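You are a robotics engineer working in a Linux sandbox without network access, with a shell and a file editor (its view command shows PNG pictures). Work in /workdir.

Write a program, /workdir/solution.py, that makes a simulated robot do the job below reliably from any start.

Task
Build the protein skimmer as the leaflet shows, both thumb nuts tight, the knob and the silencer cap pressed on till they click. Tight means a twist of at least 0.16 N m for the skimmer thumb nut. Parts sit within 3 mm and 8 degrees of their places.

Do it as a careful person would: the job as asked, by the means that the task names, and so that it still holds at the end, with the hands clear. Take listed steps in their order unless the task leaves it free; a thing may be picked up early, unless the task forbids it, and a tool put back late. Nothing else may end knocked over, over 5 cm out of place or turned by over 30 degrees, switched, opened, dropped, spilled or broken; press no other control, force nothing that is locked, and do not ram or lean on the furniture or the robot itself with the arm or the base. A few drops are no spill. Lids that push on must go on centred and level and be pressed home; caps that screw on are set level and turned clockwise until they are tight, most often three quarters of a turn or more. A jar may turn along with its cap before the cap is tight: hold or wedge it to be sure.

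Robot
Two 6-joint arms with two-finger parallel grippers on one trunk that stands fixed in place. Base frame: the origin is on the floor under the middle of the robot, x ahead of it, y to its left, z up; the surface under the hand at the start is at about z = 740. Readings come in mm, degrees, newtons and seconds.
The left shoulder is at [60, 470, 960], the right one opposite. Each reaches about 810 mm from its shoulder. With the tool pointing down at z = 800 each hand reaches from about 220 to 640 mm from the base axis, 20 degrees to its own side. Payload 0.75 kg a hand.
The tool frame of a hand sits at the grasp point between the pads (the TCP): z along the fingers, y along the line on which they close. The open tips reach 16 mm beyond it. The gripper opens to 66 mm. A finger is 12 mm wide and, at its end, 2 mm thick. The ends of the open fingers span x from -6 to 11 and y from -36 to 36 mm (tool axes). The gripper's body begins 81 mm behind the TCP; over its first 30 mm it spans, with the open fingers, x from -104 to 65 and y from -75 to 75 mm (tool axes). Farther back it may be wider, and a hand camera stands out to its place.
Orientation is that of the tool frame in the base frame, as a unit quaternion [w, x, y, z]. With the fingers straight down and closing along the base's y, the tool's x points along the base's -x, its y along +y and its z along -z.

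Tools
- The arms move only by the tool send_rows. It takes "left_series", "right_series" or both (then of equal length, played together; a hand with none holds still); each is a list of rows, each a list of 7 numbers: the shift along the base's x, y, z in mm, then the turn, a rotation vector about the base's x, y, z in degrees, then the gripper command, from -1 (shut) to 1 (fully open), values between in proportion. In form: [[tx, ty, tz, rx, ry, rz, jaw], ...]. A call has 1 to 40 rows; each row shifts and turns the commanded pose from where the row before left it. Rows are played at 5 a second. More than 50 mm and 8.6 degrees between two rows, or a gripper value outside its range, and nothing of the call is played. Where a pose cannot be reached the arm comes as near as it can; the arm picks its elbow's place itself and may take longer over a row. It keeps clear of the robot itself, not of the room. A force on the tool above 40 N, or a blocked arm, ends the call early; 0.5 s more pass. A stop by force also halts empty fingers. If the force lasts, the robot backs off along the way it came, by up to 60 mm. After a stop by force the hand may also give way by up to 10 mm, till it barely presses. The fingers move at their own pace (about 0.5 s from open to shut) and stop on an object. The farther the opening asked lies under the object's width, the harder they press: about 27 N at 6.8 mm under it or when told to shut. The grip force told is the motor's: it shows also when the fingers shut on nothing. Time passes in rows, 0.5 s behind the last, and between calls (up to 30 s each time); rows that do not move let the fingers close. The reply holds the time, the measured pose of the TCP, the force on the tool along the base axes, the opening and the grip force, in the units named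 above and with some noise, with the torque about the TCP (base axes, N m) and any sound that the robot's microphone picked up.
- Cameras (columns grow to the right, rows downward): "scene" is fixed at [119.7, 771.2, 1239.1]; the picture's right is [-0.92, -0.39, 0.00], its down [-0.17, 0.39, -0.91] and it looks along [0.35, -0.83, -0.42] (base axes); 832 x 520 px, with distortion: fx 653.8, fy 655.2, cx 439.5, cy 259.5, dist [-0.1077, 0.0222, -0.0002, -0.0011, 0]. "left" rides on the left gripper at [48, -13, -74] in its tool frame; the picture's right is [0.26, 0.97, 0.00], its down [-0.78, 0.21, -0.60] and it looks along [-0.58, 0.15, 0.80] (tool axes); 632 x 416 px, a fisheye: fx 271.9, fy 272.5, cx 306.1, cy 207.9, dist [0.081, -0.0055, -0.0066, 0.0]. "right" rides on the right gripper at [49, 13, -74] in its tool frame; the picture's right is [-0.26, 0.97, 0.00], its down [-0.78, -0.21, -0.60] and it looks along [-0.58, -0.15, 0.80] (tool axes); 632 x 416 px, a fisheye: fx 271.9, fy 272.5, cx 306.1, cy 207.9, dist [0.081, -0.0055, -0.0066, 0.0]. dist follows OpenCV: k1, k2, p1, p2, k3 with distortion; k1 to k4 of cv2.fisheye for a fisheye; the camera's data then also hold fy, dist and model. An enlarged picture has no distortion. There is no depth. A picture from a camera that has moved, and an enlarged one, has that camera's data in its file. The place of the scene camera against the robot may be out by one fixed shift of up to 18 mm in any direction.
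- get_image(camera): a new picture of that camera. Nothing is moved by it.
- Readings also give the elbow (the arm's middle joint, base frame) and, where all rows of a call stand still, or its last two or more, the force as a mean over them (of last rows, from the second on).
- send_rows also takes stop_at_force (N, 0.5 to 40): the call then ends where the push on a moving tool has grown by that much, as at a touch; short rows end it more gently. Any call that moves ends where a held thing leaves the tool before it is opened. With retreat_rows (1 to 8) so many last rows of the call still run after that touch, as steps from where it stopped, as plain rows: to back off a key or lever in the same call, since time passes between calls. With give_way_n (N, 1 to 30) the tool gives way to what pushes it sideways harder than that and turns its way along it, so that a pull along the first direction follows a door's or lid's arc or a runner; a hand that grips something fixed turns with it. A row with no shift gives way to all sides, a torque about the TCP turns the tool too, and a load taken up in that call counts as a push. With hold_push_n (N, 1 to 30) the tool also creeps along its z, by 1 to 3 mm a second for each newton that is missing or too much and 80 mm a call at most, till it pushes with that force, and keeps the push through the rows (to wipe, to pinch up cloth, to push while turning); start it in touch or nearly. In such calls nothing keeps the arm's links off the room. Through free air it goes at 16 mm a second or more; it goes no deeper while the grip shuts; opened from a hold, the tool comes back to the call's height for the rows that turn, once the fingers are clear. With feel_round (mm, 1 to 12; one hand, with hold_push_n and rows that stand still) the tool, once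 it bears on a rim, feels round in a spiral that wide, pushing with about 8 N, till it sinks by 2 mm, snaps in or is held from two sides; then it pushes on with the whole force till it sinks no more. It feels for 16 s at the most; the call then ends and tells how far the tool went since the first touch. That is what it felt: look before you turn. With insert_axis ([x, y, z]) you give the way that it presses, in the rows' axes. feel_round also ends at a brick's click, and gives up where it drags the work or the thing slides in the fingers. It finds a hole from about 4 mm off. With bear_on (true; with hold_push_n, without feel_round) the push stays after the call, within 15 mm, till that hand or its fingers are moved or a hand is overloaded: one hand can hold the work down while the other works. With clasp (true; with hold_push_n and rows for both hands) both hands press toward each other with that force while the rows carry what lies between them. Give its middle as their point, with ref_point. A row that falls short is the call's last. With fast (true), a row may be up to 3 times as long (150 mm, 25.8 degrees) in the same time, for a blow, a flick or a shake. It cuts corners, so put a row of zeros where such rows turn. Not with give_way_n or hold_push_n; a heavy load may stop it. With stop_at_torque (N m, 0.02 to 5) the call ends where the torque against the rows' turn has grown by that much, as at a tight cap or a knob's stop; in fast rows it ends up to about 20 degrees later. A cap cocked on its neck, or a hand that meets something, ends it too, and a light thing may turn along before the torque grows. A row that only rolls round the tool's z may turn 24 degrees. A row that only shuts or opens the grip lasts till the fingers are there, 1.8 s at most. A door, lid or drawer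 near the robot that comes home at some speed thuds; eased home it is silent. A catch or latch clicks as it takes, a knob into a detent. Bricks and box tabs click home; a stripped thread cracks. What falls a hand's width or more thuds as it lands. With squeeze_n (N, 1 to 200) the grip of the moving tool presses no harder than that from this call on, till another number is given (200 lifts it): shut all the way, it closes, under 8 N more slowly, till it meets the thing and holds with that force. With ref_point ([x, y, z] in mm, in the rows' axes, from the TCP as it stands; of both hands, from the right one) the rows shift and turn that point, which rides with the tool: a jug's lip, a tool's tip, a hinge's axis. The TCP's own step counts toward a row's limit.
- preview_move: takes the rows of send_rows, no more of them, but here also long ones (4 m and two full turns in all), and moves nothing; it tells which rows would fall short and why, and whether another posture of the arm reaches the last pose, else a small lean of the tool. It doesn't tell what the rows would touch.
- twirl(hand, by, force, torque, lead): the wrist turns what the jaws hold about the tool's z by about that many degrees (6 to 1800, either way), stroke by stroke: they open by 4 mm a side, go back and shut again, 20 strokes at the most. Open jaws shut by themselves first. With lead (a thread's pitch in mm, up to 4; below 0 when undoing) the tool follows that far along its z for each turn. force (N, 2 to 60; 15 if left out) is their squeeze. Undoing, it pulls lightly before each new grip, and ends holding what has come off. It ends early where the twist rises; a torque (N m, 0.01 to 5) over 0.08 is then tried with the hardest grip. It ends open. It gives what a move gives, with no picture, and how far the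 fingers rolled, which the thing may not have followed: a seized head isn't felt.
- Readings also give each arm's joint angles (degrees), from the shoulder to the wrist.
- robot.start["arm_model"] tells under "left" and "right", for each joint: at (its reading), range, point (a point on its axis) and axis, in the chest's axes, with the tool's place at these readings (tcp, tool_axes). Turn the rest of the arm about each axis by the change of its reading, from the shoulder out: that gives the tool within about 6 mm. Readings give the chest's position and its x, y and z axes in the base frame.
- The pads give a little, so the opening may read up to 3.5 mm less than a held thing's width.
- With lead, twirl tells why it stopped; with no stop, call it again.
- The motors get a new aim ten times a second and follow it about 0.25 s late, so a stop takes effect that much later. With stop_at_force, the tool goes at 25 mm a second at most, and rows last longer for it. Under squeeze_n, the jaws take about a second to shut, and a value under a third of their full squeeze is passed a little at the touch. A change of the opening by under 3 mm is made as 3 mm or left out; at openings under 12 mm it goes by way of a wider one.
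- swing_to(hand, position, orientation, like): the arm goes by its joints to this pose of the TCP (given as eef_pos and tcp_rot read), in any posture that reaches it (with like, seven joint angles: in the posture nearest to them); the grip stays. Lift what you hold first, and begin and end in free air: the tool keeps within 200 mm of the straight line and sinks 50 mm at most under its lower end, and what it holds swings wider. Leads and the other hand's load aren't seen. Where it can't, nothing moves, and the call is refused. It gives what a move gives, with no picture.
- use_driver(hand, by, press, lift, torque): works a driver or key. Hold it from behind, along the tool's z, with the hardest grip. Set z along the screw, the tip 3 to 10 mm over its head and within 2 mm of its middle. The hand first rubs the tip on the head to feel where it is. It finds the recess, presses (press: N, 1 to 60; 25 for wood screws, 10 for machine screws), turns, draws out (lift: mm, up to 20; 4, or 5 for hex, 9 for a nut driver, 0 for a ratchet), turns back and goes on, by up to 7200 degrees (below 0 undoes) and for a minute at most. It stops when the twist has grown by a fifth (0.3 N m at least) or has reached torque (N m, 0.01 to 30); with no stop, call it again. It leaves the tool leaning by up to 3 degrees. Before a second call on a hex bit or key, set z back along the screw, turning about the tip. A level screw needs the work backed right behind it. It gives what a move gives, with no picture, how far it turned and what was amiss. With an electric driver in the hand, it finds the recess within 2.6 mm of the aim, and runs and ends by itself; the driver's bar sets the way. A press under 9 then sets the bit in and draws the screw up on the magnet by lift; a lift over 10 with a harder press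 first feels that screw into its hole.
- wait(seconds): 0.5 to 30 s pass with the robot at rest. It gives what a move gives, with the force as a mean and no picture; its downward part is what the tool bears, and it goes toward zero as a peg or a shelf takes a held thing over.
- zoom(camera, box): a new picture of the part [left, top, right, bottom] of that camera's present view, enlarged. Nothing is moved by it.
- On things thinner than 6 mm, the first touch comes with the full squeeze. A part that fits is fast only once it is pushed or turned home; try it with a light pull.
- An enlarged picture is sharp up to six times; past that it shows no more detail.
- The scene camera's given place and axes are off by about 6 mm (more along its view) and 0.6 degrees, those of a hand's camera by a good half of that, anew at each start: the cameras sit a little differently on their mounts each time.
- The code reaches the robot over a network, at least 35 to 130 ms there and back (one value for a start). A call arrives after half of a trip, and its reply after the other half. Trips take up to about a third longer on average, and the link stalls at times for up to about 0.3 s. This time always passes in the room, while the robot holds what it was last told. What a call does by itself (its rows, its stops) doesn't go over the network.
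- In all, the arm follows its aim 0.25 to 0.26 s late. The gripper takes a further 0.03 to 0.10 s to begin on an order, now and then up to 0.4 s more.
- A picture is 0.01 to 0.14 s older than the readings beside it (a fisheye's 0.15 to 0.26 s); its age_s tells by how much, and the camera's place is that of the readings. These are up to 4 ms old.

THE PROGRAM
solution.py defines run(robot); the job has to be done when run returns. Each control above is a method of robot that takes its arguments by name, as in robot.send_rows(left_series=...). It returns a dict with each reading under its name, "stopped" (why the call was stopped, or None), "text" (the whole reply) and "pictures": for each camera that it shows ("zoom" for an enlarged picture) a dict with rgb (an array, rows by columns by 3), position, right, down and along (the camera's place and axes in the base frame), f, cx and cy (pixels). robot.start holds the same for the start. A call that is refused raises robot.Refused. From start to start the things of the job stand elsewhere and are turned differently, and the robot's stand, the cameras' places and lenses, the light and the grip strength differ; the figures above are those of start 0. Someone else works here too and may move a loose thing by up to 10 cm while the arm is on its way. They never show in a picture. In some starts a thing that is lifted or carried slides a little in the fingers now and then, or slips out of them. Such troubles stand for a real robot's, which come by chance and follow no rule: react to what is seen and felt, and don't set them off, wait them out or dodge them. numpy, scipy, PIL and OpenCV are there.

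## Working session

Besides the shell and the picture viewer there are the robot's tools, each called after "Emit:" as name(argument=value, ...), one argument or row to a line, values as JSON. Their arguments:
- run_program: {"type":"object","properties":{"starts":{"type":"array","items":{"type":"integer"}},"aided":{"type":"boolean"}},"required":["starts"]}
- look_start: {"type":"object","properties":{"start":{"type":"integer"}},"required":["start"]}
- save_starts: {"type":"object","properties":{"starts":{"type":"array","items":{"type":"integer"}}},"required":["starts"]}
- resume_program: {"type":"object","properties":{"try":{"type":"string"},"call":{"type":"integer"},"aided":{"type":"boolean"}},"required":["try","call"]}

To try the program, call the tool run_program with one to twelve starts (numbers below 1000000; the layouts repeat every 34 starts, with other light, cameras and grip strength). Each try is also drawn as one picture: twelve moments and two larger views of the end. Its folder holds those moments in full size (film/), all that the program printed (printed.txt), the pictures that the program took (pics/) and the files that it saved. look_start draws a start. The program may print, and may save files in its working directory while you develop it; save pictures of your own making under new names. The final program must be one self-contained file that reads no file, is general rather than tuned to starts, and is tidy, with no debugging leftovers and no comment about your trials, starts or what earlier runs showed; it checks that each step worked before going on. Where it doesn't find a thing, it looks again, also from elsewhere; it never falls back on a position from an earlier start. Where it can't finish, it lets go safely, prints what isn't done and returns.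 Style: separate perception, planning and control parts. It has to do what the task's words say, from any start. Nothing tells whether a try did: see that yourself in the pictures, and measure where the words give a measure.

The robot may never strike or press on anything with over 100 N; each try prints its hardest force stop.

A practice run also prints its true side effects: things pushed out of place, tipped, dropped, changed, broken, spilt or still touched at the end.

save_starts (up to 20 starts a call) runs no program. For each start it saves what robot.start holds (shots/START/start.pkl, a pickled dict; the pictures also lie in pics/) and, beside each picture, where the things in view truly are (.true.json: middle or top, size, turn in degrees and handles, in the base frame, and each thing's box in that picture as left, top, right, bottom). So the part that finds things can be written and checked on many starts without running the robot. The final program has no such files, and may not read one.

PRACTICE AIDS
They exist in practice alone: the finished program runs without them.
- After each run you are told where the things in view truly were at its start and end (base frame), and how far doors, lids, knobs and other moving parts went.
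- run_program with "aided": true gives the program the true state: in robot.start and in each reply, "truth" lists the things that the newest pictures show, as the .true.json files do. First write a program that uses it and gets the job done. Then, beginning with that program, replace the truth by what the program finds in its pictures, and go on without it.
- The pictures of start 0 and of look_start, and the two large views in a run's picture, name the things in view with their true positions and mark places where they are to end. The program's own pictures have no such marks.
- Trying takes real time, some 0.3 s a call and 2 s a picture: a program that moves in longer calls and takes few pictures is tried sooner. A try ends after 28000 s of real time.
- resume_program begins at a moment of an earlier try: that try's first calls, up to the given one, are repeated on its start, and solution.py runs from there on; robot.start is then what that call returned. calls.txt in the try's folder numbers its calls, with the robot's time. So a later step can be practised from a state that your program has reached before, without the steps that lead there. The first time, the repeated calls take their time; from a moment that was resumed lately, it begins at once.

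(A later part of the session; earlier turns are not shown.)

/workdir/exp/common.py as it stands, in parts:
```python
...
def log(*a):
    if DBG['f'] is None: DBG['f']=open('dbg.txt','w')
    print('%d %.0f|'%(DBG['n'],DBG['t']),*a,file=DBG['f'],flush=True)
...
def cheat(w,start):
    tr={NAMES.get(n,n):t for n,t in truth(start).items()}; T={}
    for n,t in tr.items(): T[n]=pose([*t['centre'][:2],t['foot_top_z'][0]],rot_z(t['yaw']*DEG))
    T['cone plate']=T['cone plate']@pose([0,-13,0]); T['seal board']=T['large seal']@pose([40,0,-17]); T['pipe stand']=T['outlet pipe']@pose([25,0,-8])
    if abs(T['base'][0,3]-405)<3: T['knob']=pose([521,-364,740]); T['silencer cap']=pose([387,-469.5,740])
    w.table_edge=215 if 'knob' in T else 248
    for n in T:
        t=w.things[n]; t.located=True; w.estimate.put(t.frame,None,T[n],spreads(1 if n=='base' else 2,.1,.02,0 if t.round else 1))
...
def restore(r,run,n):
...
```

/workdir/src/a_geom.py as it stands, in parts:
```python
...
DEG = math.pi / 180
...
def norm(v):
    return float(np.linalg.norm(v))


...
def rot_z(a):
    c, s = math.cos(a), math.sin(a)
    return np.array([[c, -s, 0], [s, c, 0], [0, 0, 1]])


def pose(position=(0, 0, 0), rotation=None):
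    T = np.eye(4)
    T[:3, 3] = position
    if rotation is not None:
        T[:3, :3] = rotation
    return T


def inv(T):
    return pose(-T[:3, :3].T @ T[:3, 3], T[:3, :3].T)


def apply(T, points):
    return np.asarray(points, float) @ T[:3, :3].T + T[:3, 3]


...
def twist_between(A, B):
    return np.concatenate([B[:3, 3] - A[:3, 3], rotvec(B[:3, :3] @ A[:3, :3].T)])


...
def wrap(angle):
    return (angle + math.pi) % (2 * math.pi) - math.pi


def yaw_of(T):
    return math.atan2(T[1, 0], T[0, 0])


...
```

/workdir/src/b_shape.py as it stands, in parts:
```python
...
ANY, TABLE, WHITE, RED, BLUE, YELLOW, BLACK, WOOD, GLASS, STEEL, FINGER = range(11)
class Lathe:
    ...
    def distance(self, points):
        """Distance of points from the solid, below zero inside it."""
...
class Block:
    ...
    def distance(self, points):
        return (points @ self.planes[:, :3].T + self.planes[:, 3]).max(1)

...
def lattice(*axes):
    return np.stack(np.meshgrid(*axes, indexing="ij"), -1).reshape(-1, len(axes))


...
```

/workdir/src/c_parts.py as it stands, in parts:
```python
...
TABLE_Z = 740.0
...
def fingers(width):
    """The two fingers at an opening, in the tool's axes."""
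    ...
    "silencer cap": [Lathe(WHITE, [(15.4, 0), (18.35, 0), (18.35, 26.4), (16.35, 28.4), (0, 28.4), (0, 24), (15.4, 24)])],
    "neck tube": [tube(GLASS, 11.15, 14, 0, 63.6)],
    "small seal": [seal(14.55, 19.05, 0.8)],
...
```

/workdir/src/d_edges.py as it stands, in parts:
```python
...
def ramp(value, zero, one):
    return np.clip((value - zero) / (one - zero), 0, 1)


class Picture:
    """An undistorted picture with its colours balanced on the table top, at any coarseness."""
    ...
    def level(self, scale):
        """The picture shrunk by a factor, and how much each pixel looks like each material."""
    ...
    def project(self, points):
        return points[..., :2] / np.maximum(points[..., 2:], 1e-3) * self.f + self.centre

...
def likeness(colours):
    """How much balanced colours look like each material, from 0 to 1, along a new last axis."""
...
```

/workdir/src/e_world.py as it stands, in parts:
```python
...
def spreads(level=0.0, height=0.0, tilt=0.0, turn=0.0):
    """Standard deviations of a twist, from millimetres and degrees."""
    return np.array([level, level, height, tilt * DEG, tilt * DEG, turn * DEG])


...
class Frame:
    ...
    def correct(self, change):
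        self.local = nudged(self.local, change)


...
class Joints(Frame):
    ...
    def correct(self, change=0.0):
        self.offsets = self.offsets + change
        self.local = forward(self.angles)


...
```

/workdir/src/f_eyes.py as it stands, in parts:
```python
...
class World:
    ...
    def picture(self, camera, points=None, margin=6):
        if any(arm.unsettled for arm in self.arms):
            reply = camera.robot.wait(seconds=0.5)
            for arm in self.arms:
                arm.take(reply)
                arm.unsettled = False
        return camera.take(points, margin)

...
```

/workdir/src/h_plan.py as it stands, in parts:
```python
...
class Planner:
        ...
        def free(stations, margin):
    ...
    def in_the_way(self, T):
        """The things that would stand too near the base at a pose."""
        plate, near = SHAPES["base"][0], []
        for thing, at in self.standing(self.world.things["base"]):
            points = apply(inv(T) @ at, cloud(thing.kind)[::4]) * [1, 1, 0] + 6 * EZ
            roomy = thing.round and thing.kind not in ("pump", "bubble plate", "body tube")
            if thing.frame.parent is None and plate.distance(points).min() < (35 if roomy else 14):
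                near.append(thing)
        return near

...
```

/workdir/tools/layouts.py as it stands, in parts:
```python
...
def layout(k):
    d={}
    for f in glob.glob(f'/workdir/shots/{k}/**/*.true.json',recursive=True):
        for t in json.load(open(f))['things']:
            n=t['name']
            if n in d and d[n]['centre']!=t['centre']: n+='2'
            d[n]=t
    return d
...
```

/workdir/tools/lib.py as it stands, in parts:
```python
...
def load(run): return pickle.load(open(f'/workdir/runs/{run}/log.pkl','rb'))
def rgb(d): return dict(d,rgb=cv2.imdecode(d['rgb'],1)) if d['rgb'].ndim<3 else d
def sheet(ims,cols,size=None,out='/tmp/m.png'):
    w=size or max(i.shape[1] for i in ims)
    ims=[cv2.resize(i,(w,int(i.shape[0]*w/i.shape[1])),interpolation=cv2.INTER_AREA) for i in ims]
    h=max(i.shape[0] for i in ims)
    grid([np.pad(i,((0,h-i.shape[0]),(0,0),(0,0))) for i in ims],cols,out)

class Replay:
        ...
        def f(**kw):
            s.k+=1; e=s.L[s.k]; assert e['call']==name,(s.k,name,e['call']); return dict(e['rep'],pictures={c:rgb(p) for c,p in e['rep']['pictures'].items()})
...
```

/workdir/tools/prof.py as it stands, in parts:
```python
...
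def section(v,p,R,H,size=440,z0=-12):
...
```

```bash
cd /workdir; cat exp/common.py exp/e9.py exp/e12.py tools/lib.py tools/mk.sh tools/rs.sh tools/l.sh tools/f.sh tools/dry.py
```

```text
import pickle, time, os, traceback
np.set_printoptions(precision=2, suppress=True, linewidth=200)
U6=spreads(1,1,1,1)
DBG=dict(n=0,t=0,f=None,keep=True)
def log(*a):
    if DBG['f'] is None: DBG['f']=open('dbg.txt','w')
    print('%d %.0f|'%(DBG['n'],DBG['t']),*a,file=DBG['f'],flush=True)
class Rec:
    def __init__(s, robot):
        s.r=robot; s.start=robot.start; s.Refused=robot.Refused; s.log=[]; s.n=0; s.tag=None
        s.log.append(dict(n=0,call='start',kw={},rep=dict(robot.start),tag=None))
    def __getattr__(s,name):
        if name.startswith('__'): raise AttributeError(name)
        f=getattr(s.r,name)
        def g(**kw):
            s.n+=1
            r=f(**kw); DBG['n']=s.n; DBG['t']=r.get('time',DBG['t']); rep=dict(r)
            rep['pictures']={c:{k:(v if k!='rgb' else cv2.imencode('.jpg',v,[1,95,7,0x111111])[1]) for k,v in p.items()} for c,p in r.get('pictures',{}).items()}
            odd=[l for l in r['text'].split('\n') if not l.startswith(('time','left_','right_','chest','truth','Picture','picture')) and 'joints allow' not in l]
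            if odd and name!='zoom': log('   TEXT',name,' / '.join(odd)[:500])
            s.log.append(dict(n=s.n,call=name,kw=kw,rep=rep,tag=s.tag)); return r
        return g
    def save(s): pickle.dump(s.log,open('log.pkl','wb')); pickle.dump(FITS,open('fits.pkl','wb'))
def draw(pic,solids,T,others=(),im=None,text=None,up=1):
    if im is None: im=cv2.resize(np.ascontiguousarray(pic.rgb[...,::-1]),None,fx=up,fy=up,interpolation=cv2.INTER_CUBIC)
    o=Outline(pic,solids,T,list(others),1.0,700)
    for p,c in zip(pic.project(apply(T,o.points)),o.contour):
        cv2.circle(im,tuple(int(v) for v in np.round(((p+.5)*up-.5)*16)),14,(255,0,255) if c else (0,255,255),-1,16,4)
    if text: cv2.putText(im,text,(5,22),0,.7,(0,255,0),2)
    return im
FITS=[]
def watch():
    os.makedirs('fits',exist_ok=True); plain=World.fit
    def fit(w,camera,picture,solids,frame):
        f=plain(w,camera,picture,solids,frame); name=([t.name for t in w.things.values() if t.frame is frame]+['fingers'])[0]
        d=both_parts(camera.frame.T[:3,:3])@twist_between(f.guess,f.T)/U6
        log('   fit',camera.name,name,'q%.2f n%d'%(f.quality,f.count),d.round(1))
        K={id(v):k for k,v in SHAPES.items()}
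        FITS.append(dict(n=DBG['n'],cam=camera.name,name=name,T=f.T,G=f.guess,cov=f.covariance,C=camera.frame.T,q=f.quality,table=picture.table,others=[(K.get(id(s)) or [(b.material,b.corners) for b in s],T) for s,T,_ in f.others if s is not ARM_LINK]))
        picture.im=draw(picture,solids,f.T,[o[:2] for o in f.others],getattr(picture,'im',None)); picture.k=getattr(picture,'k',0)+1
        cv2.putText(picture.im,'%d %s %.2f'%(DBG['n'],name,f.quality),(5,24*picture.k),0,.8,(0,255,0),2)
        cv2.imwrite('fits/%04d.jpg'%DBG['n'],picture.im); return f
    World.fit=fit; follow=Arm.follow
    def fol(a,path,**k):
        before=[a.angles,*path][-2]; follow(a,path,**k); a.robot.log[-1].update(side=a.side,want=path[-1]-a.joints.offsets,d=path[-1]-before,aim=a.last_aim,got=a.joints.read,rows=len(path))
    Arm.follow=fol
def run(robot):
    rec=Rec(robot); watch()
    try: main(rec)
    except BaseException: log(traceback.format_exc()); raise SystemExit(1)
    finally: rec.save()
NAMES={'skimmer base':'base','skimmer pump':'pump','air silencer':'silencer','silencer foam':'foam','skimmer thumb nut':'first nut','skimmer thumb nut2':'second nut'}
def truth(r):
    d={}
    for t in r['truth']:
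        n=t['name']
        while n in d: n+='2'
        d[n]=t
    return d
def cheat(w,start):
    tr={NAMES.get(n,n):t for n,t in truth(start).items()}; T={}
    for n,t in tr.items(): T[n]=pose([*t['centre'][:2],t['foot_top_z'][0]],rot_z(t['yaw']*DEG))
    T['cone plate']=T['cone plate']@pose([0,-13,0]); T['seal board']=T['large seal']@pose([40,0,-17]); T['pipe stand']=T['outlet pipe']@pose([25,0,-8])
    if abs(T['base'][0,3]-405)<3: T['knob']=pose([521,-364,740]); T['silencer cap']=pose([387,-469.5,740])
    w.table_edge=215 if 'knob' in T else 248
    for n in T:
        t=w.things[n]; t.located=True; w.estimate.put(t.frame,None,T[n],spreads(1 if n=='base' else 2,.1,.02,0 if t.round else 1))
def view(A,target,dist,az,el,d=(-.25,0,1),roll=0):
    ray=np.array([math.cos(az)*math.cos(el),math.sin(az)*math.cos(el),-math.sin(el)]); eye=target-ray*dist
    R=tool_axes(A.azimuth(eye),0,roll); R=turn_onto(R@unit(d),ray)@R
    return A.solve(pose(eye-R@[48,-13*A.sign,-74],R))
def home(A): return A.solve(pose([280,430*A.sign,1050],tool_axes(0)))
def calibrate(w):
    B=w.things['base']
    for A in w.arms: A.anchor(); A.swing(home(A)); w.look_at_fingers(A)
    for A in w.arms:
        c=B.T[:3,3]+[0,0,50]
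        for dist,daz,el,roll in ((380,0,50,0),(330,.7,55,-1),(330,-.6,50,1)):
            A.swing(view(A,c,dist,A.azimuth(c)+daz*A.sign,el*DEG,roll=roll)); w.look(w.eyes[A],B)
        A.swing(home(A)); log(A.joints.offsets/DEG)
    w.look(w.scene,B)

def checkpoint(w,name):
    F=w.estimate.frames; r=w.arms[0].robot
    pickle.dump(dict(start=r.start,P=w.estimate.P,frames=[(None if f.parent is None else F.index(f.parent),f.local) for f in F],edge=w.table_edge,loc={n:t.located for n,t in w.things.items()},
      arms=[(a.joints.read,a.joints.offsets,a.opening,a.extra_sag,a.last_aim,a.command) for a in w.arms],tables=[c.table for c in (w.scene,*w.eyes.values())],n=r.n),open('ck_%d.pkl'%r.n,'wb')); log('CHECKPOINT',name)
def restore(r,run,n):
    d=pickle.load(open(f'/workdir/runs/{run}/ck_{n}.pkl','rb')); now=r.start; r.start=d['start']; w=World(r); F=w.estimate.frames; w.estimate.P=d['P']; w.table_edge=d['edge']; r.n=DBG['n']=d['n']
    for f,(p,l) in zip(F,d['frames']): f.parent=None if p is None else F[p]; f.local=l
    for n,t in w.things.items(): t.located=d['loc'][n]
    for a,v in zip(w.arms,d['arms']):
        a.joints.read,a.joints.offsets,a.opening,a.extra_sag,a.last_aim,a.command=v
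        if now: a.take(now)
    for c,t in zip((w.scene,*w.eyes.values()),d['tables']): c.table=t
    return w
def prepare(w,P,H):
    S=w.things; W=P.work_place(); P.reserved=[(S['base'],W)]; log('place',W[:3,3],yaw_of(W)/DEG)
    for t in P.in_the_way(W): c=P.aside(t); H.pick(t,c); H.set_down(t,c)
    t=S['base']; c=P.carry(t,t.T,W); H.pick(t,c); H.set_down(t,c); log('base at',t.T[:3,3],yaw_of(t.T)/DEG)
def steps(w,P,H,first=0,last=99):
    S=w.things; P.reserved=[(S['base'],S['base'].T)]
    a,b=apply(S['base'].T,[st.seat for st in LEAFLET[5:7]])
    if (a-b)[1]*(S['first nut'].T-S['second nut'].T)[1,3]<0: S['first nut'],S['second nut']=S['second nut'],S['first nut']
    for k,st in list(enumerate(LEAFLET))[first:last]:
        checkpoint(w,'%d %s'%(k,st.part)); t=S[st.part]
        for _ in range(3):
            goal=S[st.host].T@pose(st.seat); rise=st.gates[0]+HOVER
            if st.finish=='slip on': goal=raised(goal,st.gates[0]-2); rise=16
            cs=P.route(t,goal,rise,[0] if st.finish=='screw' else LEANS); H.pick(t,cs[0])
            if len(cs)==1: H.fit(st,cs[0]); break
            H.set_down(t,cs[0])
    checkpoint(w,'end')
def main(r):
    w=World(r); cheat(w,r.start); calibrate(w); P=Planner(w); H=Hands(w,P); checkpoint(w,'calibrated'); prepare(w,P,H); steps(w,P,H,0,6)
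def main(r):
    w=World(r); S=[]
    def snap(A,c,h,tag):
        p=w.picture(w.eyes[A],c+lattice((-h,h),(-h,h),(0,))); S.append(dict(n=r.n,side=A.side,tag=tag)); checkpoint(w,tag)
    for A in w.arms: A.anchor(); A.swing(home(A)); w.look_at_fingers(A)
    for A in w.arms:
        c=np.array([480,0,740.]); A.swing(overlook(A,c,430)); snap(A,c,190,'first'); A.swing(home(A))
    t=truth(r.start)['skimmer base']; B=w.things['base']; B.located=True; w.estimate.put(B.frame,None,pose([*t['centre'][:2],740],rot_z(t['yaw']*DEG)),spreads(15,.1,.02,3))
    for A in w.arms:
        c=B.T[:3,3]+[0,0,50]
        for d,a,ro in ((400,0,0),(330,.7,-1),(330,-.6,1)): A.swing(overlook(A,c,d,a*A.sign,ro*A.sign)); w.look(w.eyes[A],B); log(A.T[:3,3])
        A.swing(home(A)); log(A.joints.offsets/DEG,B.T[:3,3],t['centre'])
    w.look(w.scene,B)
    for A in w.arms:
        for x,y in ((320,450),(570,450),(570,270),(570,90),(320,90),(320,270)):
            c=np.array([x,y*A.sign,740.]); A.swing(overlook(A,c)); snap(A,c,160,'survey'); log(A.T[:3,3])
        A.swing(home(A))
    pickle.dump(S,open('snaps.pkl','wb'))
import sys,glob,os
sys.path.insert(0,'/workdir/tools')
for _f in sorted(glob.glob('/workdir/src/*.py'))+['/workdir/exp/common.py']:
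    exec(compile(open(_f).read(),_f,'exec'))
from plot import panel,grid
def load(run): return pickle.load(open(f'/workdir/runs/{run}/log.pkl','rb'))
def rgb(d): return dict(d,rgb=cv2.imdecode(d['rgb'],1)) if d['rgb'].ndim<3 else d
def sheet(ims,cols,size=None,out='/tmp/m.png'):
    w=size or max(i.shape[1] for i in ims)
    ims=[cv2.resize(i,(w,int(i.shape[0]*w/i.shape[1])),interpolation=cv2.INTER_AREA) for i in ims]
    h=max(i.shape[0] for i in ims)
    grid([np.pad(i,((0,h-i.shape[0]),(0,0),(0,0))) for i in ims],cols,out)

class Replay:
    Refused=RuntimeError
    def __init__(s,run): s.L=load(run); s.start=s.L[0]['rep']; s.k=0
    def __getattr__(s,name):
        def f(**kw):
            s.k+=1; e=s.L[s.k]; assert e['call']==name,(s.k,name,e['call']); return dict(e['rep'],pictures={c:rgb(p) for c,p in e['rep']['pictures'].items()})
        return f
def views(run,name,lo=0,hi=1e9):
    L={e['n']:e for e in load(run)}; V=[]
    for v in pickle.load(open(f'/workdir/runs/{run}/fits.pkl','rb')):
        if v['name']==name and lo<=v['n']<=hi:
            v['pic']=Picture(rgb(L[v['n']]['rep']['pictures']['zoom']),v['table']); v['others']=[(SHAPES[s] if isinstance(s,str) else [Block(m,c) for m,c in s],T,True) for s,T in v['others']]; V.append(v)
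    return V
cd /workdir; cat src/*.py exp/common.py "$@" > solution.py
# usage: rs.sh RUN CALL FIRST LAST
cd /workdir; echo "RUN,CALL,FIRST,LAST='$1',$2,$3,$4" > /tmp/args.py; sh tools/mk.sh exp/e9.py /tmp/args.py exp/r.py
# usage: l.sh RUN [from [to]] : log without fit lines (F=1 with)
cd /workdir; r=$(ls -d runs/$1* | tail -1); awk -v a=${2:-0} -v b=${3:-99999} '$1>=a && $1<=b || !/^[0-9]+ [0-9]+\|/' $r/dbg.txt | { [ -n "$F" ] && cat || grep -v '   fit '; } | grep -v '^ *[~^]*$' | tr -s ' ' | cut -c1-${W:-150}
# usage: f.sh run cols scale n1 n2 ...  (a-b = range)
cd /workdir; r=$(ls -d runs/$1* | tail -1); c=$2; s=$3; shift 3; F=""
for n in "$@"; do for k in $(seq ${n%-*} ${n#*-}); do f=$r/fits/$(printf %04d $k).jpg; [ -f $f ] && F="$F $f"; done; done
python3 tools/mont.py /tmp/m.png $c $s $F
from lib import *
from layouts import layout
class Fake:
    def __init__(s,k): s.start=pickle.load(open(f'/workdir/shots/{k}/start.pkl','rb'))
def lean_of(G): return round(math.degrees(math.atan2(-G[2,0],-G[2,2])))
def go(k):
    r=Fake(k); w=World(r); cheat(w,dict(truth=list(layout(k).values()))); P=Planner(w); S=w.things; t0=time.time()
    def tele(a,q): a.joints.read=q; a.joints.correct()
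    for a in w.arms: tele(a,home_posture(a))
    for n,p in(('knob',(450,-300)),('silencer cap',(450,300))):
        if not S[n].located: S[n].frame.local=pose([*p,740]); S[n].frame.local=next(P.free_places(S[n])); S[n].located=True
    W=P.work_place(); out=[]
    if W is None: print(k,'NO PLACE'); return
    P.reserved=[(S['base'],W)]; near=P.in_the_way(W)
    print(k,'place',W[:2,3],round(yaw_of(W)/DEG),'from',S['base'].T[:2,3],round(yaw_of(S['base'].T)/DEG),[t.name for t in near],'%.0fs'%(time.time()-t0))
    def do(t,c,rise):
        a=c.arm; T=t.T@c.grasp; s=''
        q=a.solve(raised(T,approach_height(t,t.T,T)))
        if P.way(a,q) is None: s+='!W1'; print(t.name,a.angles/DEG,q/DEG,a.T[:3,3],a.pose_at(q)[:3,3],w.other(a).T[:3,3])
        tele(a,a.solve(T)); w.estimate.attach(t.frame,a.tool); tele(a,a.solve(raised(T,GRIPS[t.kind].lift)));a.opening=a.width=GRIPS[t.kind].width
        T=c.goal@c.grasp
        if P.way(a,a.solve(raised(T,rise))) is None: s+='!W2'
        tele(a,a.solve(T)); w.estimate.attach(t.frame,None); tele(a,a.solve(raised(T,approach_height(t,t.T,T))))
        out.append('%s:%s%d/%.1f%s'%(t.name.replace('silencer ','')[:4],a.side[0].upper(),lean_of(c.grasp),c.cost,s))
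    for t in near:
        c=P.aside(t); do(t,c,25); tele(c.arm,home_posture(c.arm))
    if not np.allclose(W,S['base'].T):
        c=P.carry(S['base'],S['base'].T,W); do(S['base'],c,25)
    out.append('|')
    for st in LEAFLET:
        t=S[st.part]; goal=S[st.host].T@pose(st.seat); rise=st.gates[0]+14
        if st.finish=='slip on': seat=goal; goal=raised(goal,st.gates[0]-2); rise=16
        cs=P.route(t,goal,rise,[0] if st.finish=='screw' else LEANS)
        if not cs: out.append(t.name+' FAIL'); t.frame.local=goal; continue
        if len(cs)>1: tele(w.other(cs[0].arm),home_posture(w.other(cs[0].arm))); do(t,cs[0],25); out.append('>'); cs=[P.carry(t,t.T,goal,rise,[0] if st.finish=='screw' else LEANS)]
        c=cs[0]; a=c.arm; o=w.other(a); T=c.goal@c.grasp; qs=[a.solve(T),a.solve(raised(T,rise)),a.solve(t.T@c.grasp)]
        v=P.viewpoints(o,goal[:3,3]+EZ*(rise-14),qs,hidden_by=[])
        if v:
            if P.way(o,v[0]) is None: out.append('!WV')
            tele(o,v[0])
        else: out.append('!V'); tele(o,home_posture(o))
        do(t,c,rise)
        if st.finish=='slip on': t.frame.local=seat
    print('   ',' '.join(out),'%.0fs'%(time.time()-t0),flush=True)
for k in sys.argv[1:]: go(int(k))
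```

```bash
cd /workdir; ls runs | tail -12; cat > tools/sv.py <<'E'
from lib import *
class Fake:
    Refused=RuntimeError
    def __init__(s): s.start=None; s.n=0
def snaps(k,run='026'):
    run=f'{run}_start{k}'; L={e['n']:e for e in load(run)}
    for s in pickle.load(open(f'/workdir/runs/{run}/snaps.pkl','rb')):
        w=restore(Fake(),run,s['n']); 
        for a in w.arms: a.joints.correct(); a.width=66
        A=w.arms[s['side']=='right']; cam=w.eyes[A]
        yield s,w,cam,Picture(rgb(L[s['n']]['rep']['pictures']['zoom']),cam.table)
PAL=np.array([(0,0,0),(60,130,60),(255,255,255),(0,0,255),(255,60,0),(0,255,255),(70,0,70),(40,120,200),(0,0,0),(0,0,0),(0,0,0)],float)
if __name__=='__main__':
    ims=[]
    for i,(s,w,cam,p) in enumerate(snaps(int(sys.argv[1]))):
        if str(i) in sys.argv[2:]:
            like=likeness(p.level(1.0))[...,:FINGER]; ims+=[p.rgb[...,::-1],(PAL[like.argmax(-1)]*like.max(-1)[...,None]).astype(np.uint8)]
    sheet(ims,4,480)
E
cd tools; python3 sv.py 1 0 3 4 5 10 11
```

```text
022_start3
023_start3
024_start3
025_start3
026_start0
026_start1
026_start10
026_start12
026_start15
026_start17
026_start5
026_start8
```

View /tmp/m.png

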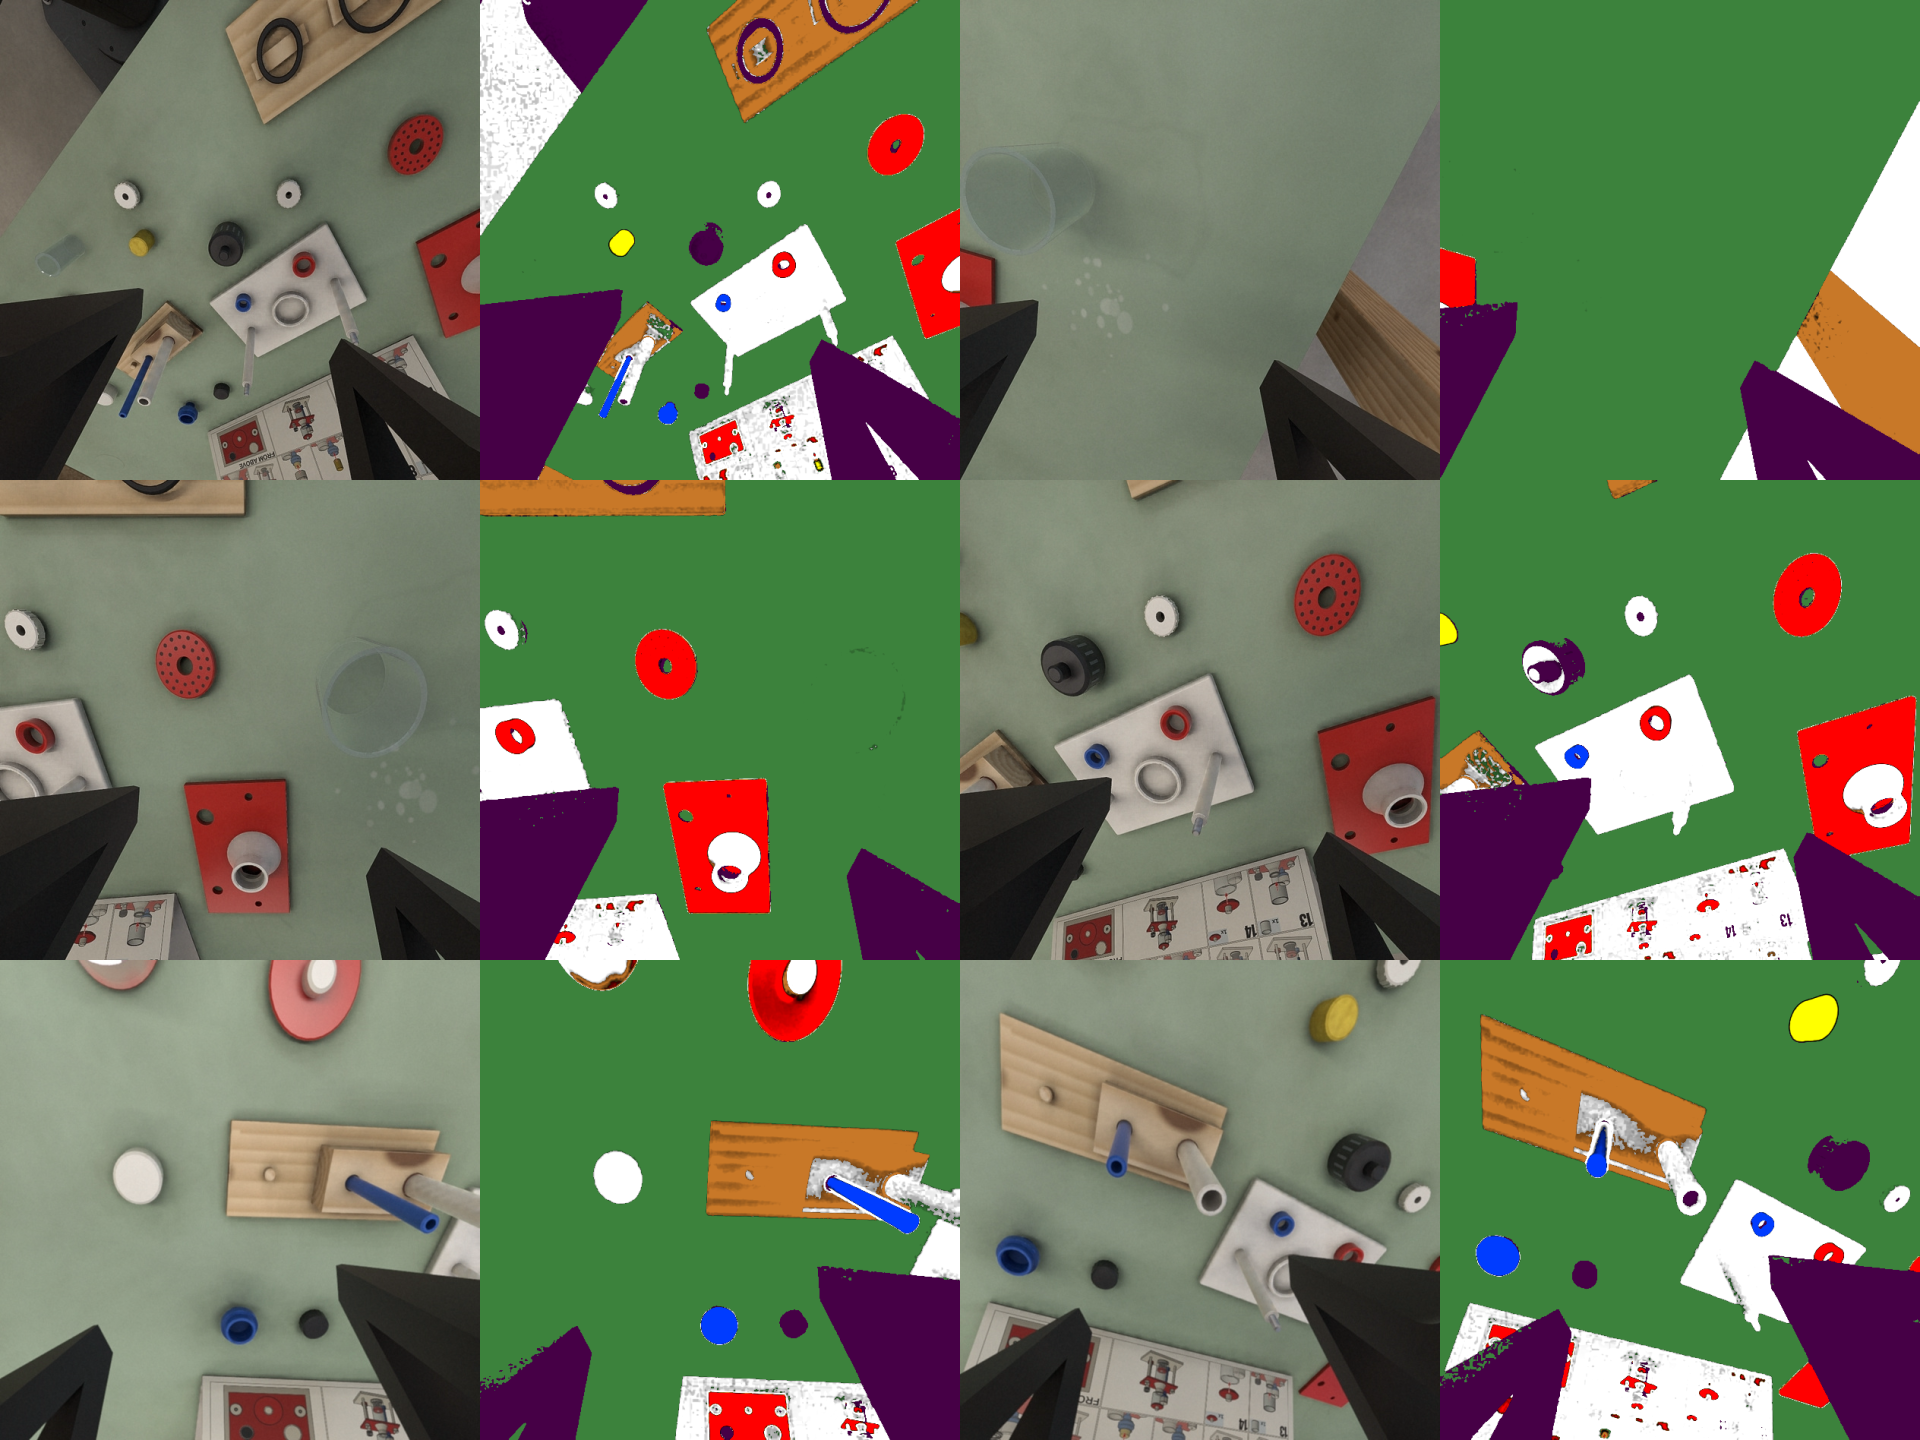

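```bash
cd /workdir
cd tools; cat > g1.py <<'E'
from sv import *
from layouts import layout
ims=[]
for k in (0,1,5,8,10,12,15,17):
    tr=layout(k); V=list(snaps(k))[2:]
    for name,h in(('body tube',110),('neck tube',63.6)):
        if name not in tr: print(k,name); continue
        c=np.array([*tr[name]['centre'][:2],740+h]); 
        s,w,cam,p=min(V,key=lambda v:norm(v[3].project(apply(inv(v[2].frame.T),c))-[316,250]))
        u=p.project(apply(inv(cam.frame.T),c)); im=p.level(1.0); r,g,b=np.moveaxis(np.log(im+.03),-1,0)
        cr=lambda a: cv2.getRectSubPix(a.astype(np.float32),(240,240),tuple(map(float,u)))
        d=cr(b-(r+g)/2); d=d-np.median(d)
        ims+=[cr(p.rgb[...,::-1]).astype(np.uint8),np.repeat(np.clip(80+d*1200,0,255).astype(np.uint8)[...,None],3,2)]
sheet(ims,8,240)
E
python3 g1.py
```

```text
(no output)
```

View /tmp/m.png

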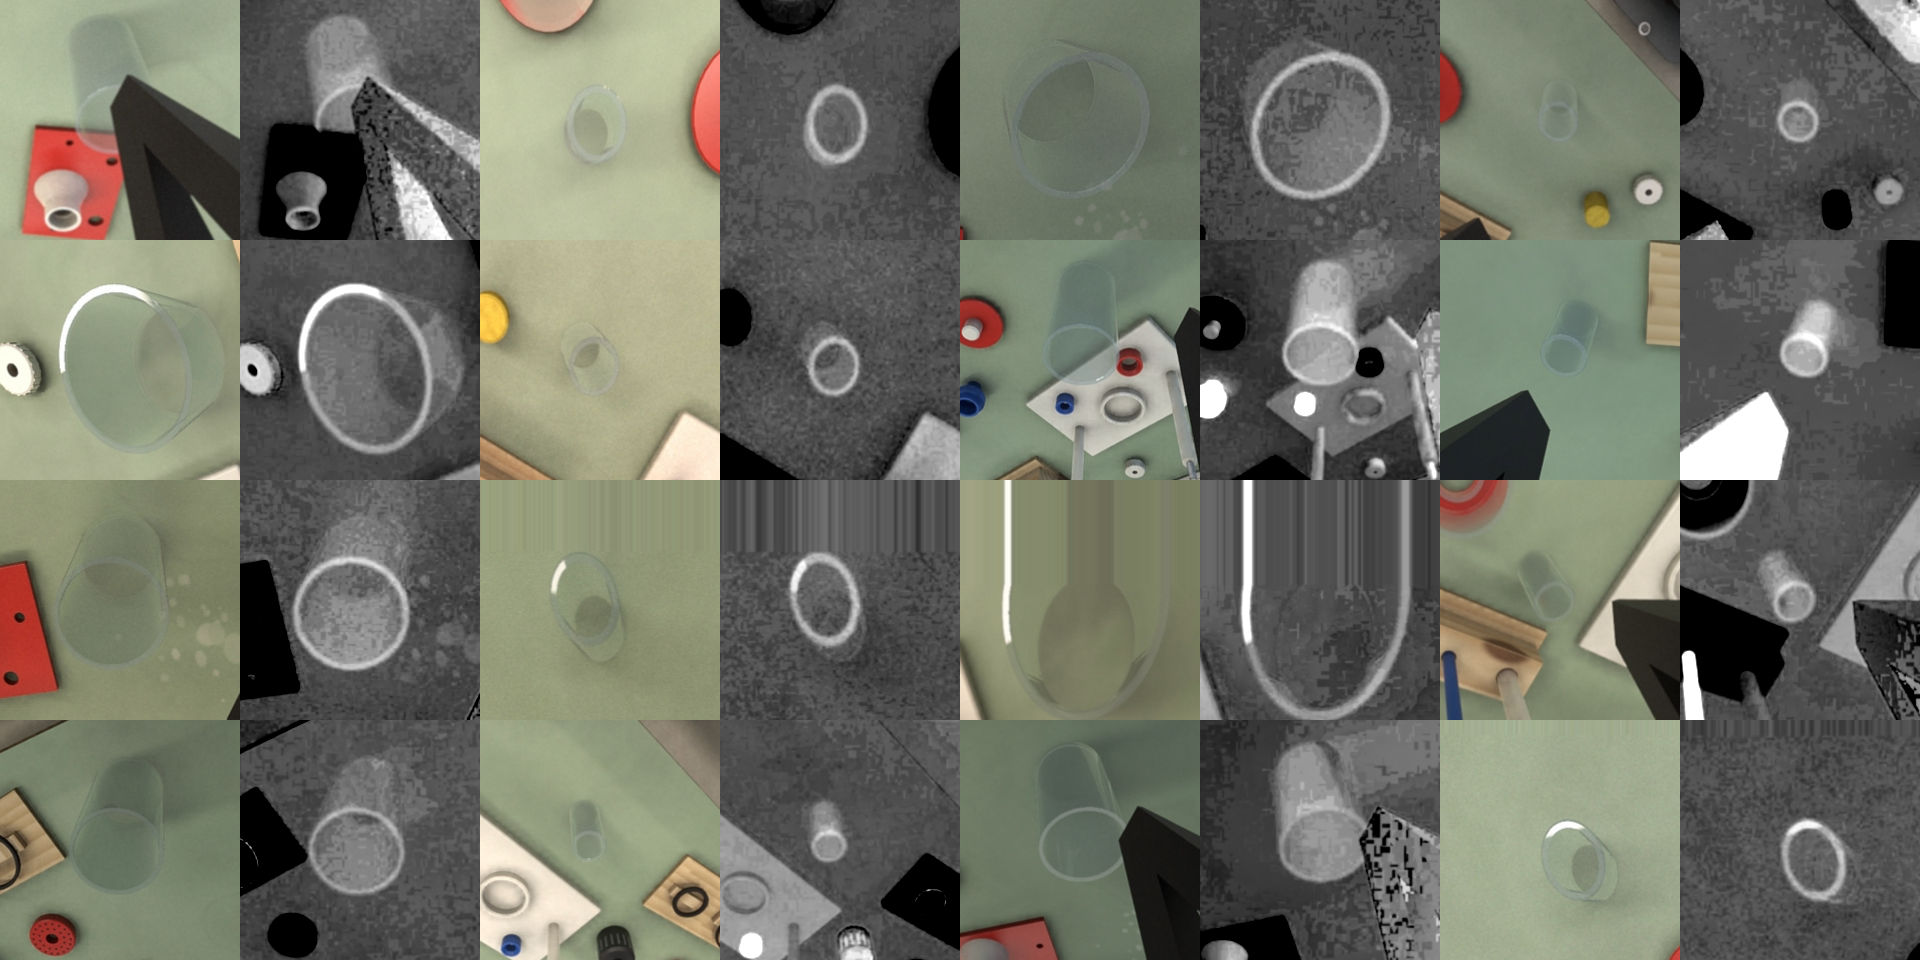

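```bash
cd /workdir; cat > src/f_find.py <<'E'


# ======================================================================
# Perception: finding things anywhere on the table
# ======================================================================

class View:
    """A picture that is kept, with its camera's pose and the part of it that the fingers leave free."""

    def __init__(self, world, camera, picture):
        self.picture, self.back = picture, inv(camera.frame.T)
        self.fingers = (fingers(camera.arm.width), self.back @ camera.arm.T, True)
        self.free = np.zeros(picture.size[::-1], np.float32)
        self.free[3:-3, 3:-3] = 1
        for blade in self.fingers[0][::3]:
            corners = picture.project(apply(self.fingers[1], blade.corners))
            cv2.fillConvexPoly(self.free, cv2.convexHull(corners.astype(np.int32)), 0)
        self.free = cv2.erode(self.free, np.ones((9, 9)))

    @functools.cached_property
    def evidence(self):
        """For each material, how much each pixel looks like a thing made of it; glass shows as thin bluish lines."""
        image = self.picture.level(1.0)
        like = likeness(image)
        evidence = (like + 1 - like[..., TABLE, None]) / 2
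        blueness = np.log(image + 0.03) @ np.array([-0.5, -0.5, 1], np.float32)
        lines = cv2.morphologyEx(blueness, cv2.MORPH_TOPHAT, np.ones((13, 13)))
        evidence[..., GLASS] = ramp(lines, 0.01, 0.05) * ramp(image.min(-1), 0.25, 0.4)
        evidence[..., TABLE] = like[..., TABLE]
        return (255 * evidence).astype(np.uint8)


class Chart:
    """Views laid over one another as a map from above."""

    CELL = 1.5
    CORNER, CELLS = np.array([150.0, -720.0]), (480, 960)

    def __init__(self, world):
        self.world, self.views = world, []

    def layer(self, material, height):
        """The mean evidence for a material at a height over the table, and in how many views each cell is."""
        plane = np.array([[self.CELL, 0, self.CORNER[0]], [0, self.CELL, self.CORNER[1]], [0, 0, TABLE_Z + height], [0, 0, 1]])
        total, count = np.zeros((2, *self.CELLS[::-1]), np.float32)
        for view in self.views:
            f, (cx, cy) = view.picture.f, view.picture.centre
            onto = np.array([[f, 0, cx], [0, f, cy], [0, 0, 1]]) @ view.back[:3] @ plane
            for sums, image in ((total, view.evidence[..., material] * view.free / 255), (count, view.free)):
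                sums += cv2.warpPerspective(image, onto, self.CELLS, flags=cv2.INTER_LINEAR | cv2.WARP_INVERSE_MAP)
        return total / np.maximum(count, 1), count

    def table(self):
        """The corners of as much of the table top as has been seen."""
        green = cv2.erode((self.layer(TABLE, 0)[0] > 0.7).astype(np.uint8), np.ones((5, 5)))
        largest = max(cv2.findContours(green, cv2.RETR_EXTERNAL, cv2.CHAIN_APPROX_SIMPLE)[0], key=cv2.contourArea)
        return cv2.approxPolyDP(cv2.convexHull(largest), 3, True)[:, 0] * self.CELL + self.CORNER

    def guesses(self, thing, most=4):
        """Poses at which the chart looks most like a thing's cross-section."""
        body = thing.solids[0]
        height = body.high[2] if body.material == GLASS else min(body.high[2], 10)
        layer = self.layer(body.material, height)[0]
        half = int(np.linalg.norm(thing.corners[:, :2], axis=1).max() / self.CELL) + 8
        cells = lattice(*[np.arange(-half, half + 1) * self.CELL] * 2)[:, ::-1]
        peaks = []
        for yaw in [0] if thing.round else np.radians(np.arange(0, 360, 6)):
            gap = np.min([body.distance(np.c_[cells, np.full(len(cells), z)] @ rot_z(yaw))
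                          for z in body.high[2] * np.array([0.5, 0.7])], axis=0).reshape(2 * half + 1, -1)
            inside, around = gap < 0, (gap > 1.5) & (gap < 9)
            match = cv2.filter2D(layer, -1, inside / inside.sum() - around / around.sum())
            for _ in range(most):
                _, value, _, cell = cv2.minMaxLoc(match)
                peaks.append((value, pose([*np.multiply(cell, self.CELL) + self.CORNER, TABLE_Z], rot_z(yaw))))
                cv2.circle(match, cell, 20, -1, -1)
        guesses = []
        for value, T in sorted(peaks, key=lambda peak: -peak[0]):
            if all(norm(twist_between(T, other) / spreads(30, 30, 30, 30)) > 1 for _, other in guesses):
                guesses.append((value, T))
        return guesses[:most]
E
cd tools; cat > g2.py <<'E'
from sv import *
from layouts import layout
def chart(k):
    V=list(snaps(k)); w=V[-1][1]; C=Chart(w); C.views=[View(v[1],v[2],v[3]) for v in V[2:]]; 
    w0=V[0][1]; cheat(w0,dict(truth=list(layout(k).values()))); return w,C,{n:t.T for n,t in w0.things.items() if t.located}
if __name__=='__main__':
  for k in map(int,sys.argv[1:]):
    w,C,tr=chart(k); print(k,C.table().round().tolist()); t0=time.time()
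    for n,t in w.things.items():
        if n in('large seal','small seal','air pipe','outlet pipe','second nut'): continue
        G=C.guesses(t); print('  ',n,' '.join('%.2f(%s)'%(v,('%.0f'%norm((T-tr[n])[:2,3])+('' if t.round else ',%.0f'%(wrap(yaw_of(T)-yaw_of(tr[n]))/DEG))) if n in tr else '?') for v,T in G))
    print(time.time()-t0)
E
python3 g2.py 0 1 12
```

```text
0 [[638.0, -720.0], [778.0, -645.0], [868.0, -342.0], [868.0, 339.0], [800.0, 567.0], [252.0, 566.0], [255.0, -684.0], [308.0, -720.0]]
   base 0.83(2,-179) 0.83(2,1) 0.55(29,-179) 0.55(29,1)
   seal board 0.80(24,-178) 0.80(2,2) 0.66(534,-22) 0.66(514,158)
   pipe stand 0.77(479,-153) 0.77(545,27) 0.67(66,-177) 0.67(5,3)
   pump 0.62(211) 0.39(360) 0.39(2) 0.27(436)
   bubble plate 0.84(1) 0.42(436) 0.36(430) 0.35(241)
   body tube 0.60(1) 0.23(780) 0.18(326) 0.17(634)
   cone plate 0.72(1,3) 0.72(26,-177) 0.45(31,3) 0.45(41,-177)
   silencer 0.51(5) 0.20(164) 0.17(264) 0.16(940)
   knob 0.70(?) 0.37(?) 0.32(?) 0.31(?)
   foam 0.71(2) 0.36(267) 0.36(264) 0.30(392)
   silencer cap 0.27(?) 0.26(?) 0.26(?) 0.26(?)
   neck tube 0.53(2) 0.40(88) 0.33(557) 0.31(391)
   collection cup 0.68(123) 0.53(1) 0.46(300) 0.35(719)
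   cup lid 0.82(1) 0.72(233) 0.46(614) 0.45(581)
   first nut 0.80(304) 0.62(4) 0.51(609) 0.50(688)
6.592510938644409
1 [[780.0, -651.0], [868.0, -360.0], [868.0, 358.0], [790.0, 610.0], [261.0, 616.0], [254.0, -680.0], [628.0, -682.0]]
   base 0.79(4,1) 0.79(4,-179) 0.54(30,1) 0.54(30,-179)
   seal board 0.79(25,-178) 0.78(3,2) 0.69(423,14) 0.69(399,-166)
   pipe stand 0.75(358,168) 0.74(418,-12) 0.68(68,-180) 0.68(2,-0)
   pump 0.61(268) 0.41(4) 0.36(336) 0.34(373)
   bubble plate 0.83(4) 0.43(250) 0.35(465) 0.35(128)
   body tube 0.64(4) 0.20(738) 0.16(499) 0.15(436)
   cone plate 0.68(29,177) 0.67(5,-3) 0.47(38,177) 0.46(26,-3)
   silencer 0.49(11) 0.21(155) 0.21(878) 0.18(490)
   knob 0.79(?) 0.38(?) 0.37(?) 0.36(?)
   foam 0.65(3) 0.41(48) 0.38(282) 0.37(181)
   silencer cap 0.27(?) 0.26(?) 0.25(?) 0.25(?)
   neck tube 0.62(2) 0.48(216) 0.34(519) 0.32(481)
   collection cup 0.64(128) 0.52(3) 0.50(598) 0.32(663)
   cup lid 0.83(2) 0.71(466) 0.42(547) 0.41(547)
   first nut 0.81(178) 0.74(5) 0.53(548) 0.52(624)
6.721369504928589
12 [[806.0, -579.0], [868.0, -384.0], [868.0, 390.0], [784.0, 652.0], [636.0, 718.0], [303.0, 718.0], [258.0, 687.0], [252.0, -576.0]]
   base 0.81(4,2) 0.81(4,-178) 0.54(28,2) 0.54(28,-178)
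   seal board 0.88(3,-1) 0.88(22,179) 0.62(503,-175) 0.62(523,5)
   pipe stand 0.85(516,-6) 0.85(466,174) 0.61(3,0) 0.61(69,-180)
   pump 0.57(234) 0.51(2) 0.34(716) 0.31(976)
   bubble plate 0.84(3) 0.39(115) 0.39(748) 0.38(158)
   body tube 0.34(3) 0.18(324) 0.18(287) 0.18(422)
   cone plate 0.75(4,-1) 0.75(28,179) 0.46(32,-1) 0.46(42,179)
   silencer 0.29(9) 0.19(710) 0.18(132) 0.17(901)
   knob 0.78(?) 0.37(?) 0.35(?) 0.35(?)
   foam 0.71(4) 0.38(54) 0.38(127) 0.36(148)
   silencer cap 0.25(?) 0.24(?) 0.24(?) 0.24(?)
   neck tube 0.44(4) 0.39(320) 0.32(750) 0.32(406)
   collection cup 0.63(152) 0.60(3) 0.48(664) 0.35(550)
   cup lid 0.88(2) 0.73(753) 0.48(652) 0.44(541)
   first nut 0.77(194) 0.72(4) 0.62(574) 0.54(518)
5.8823254108428955
```

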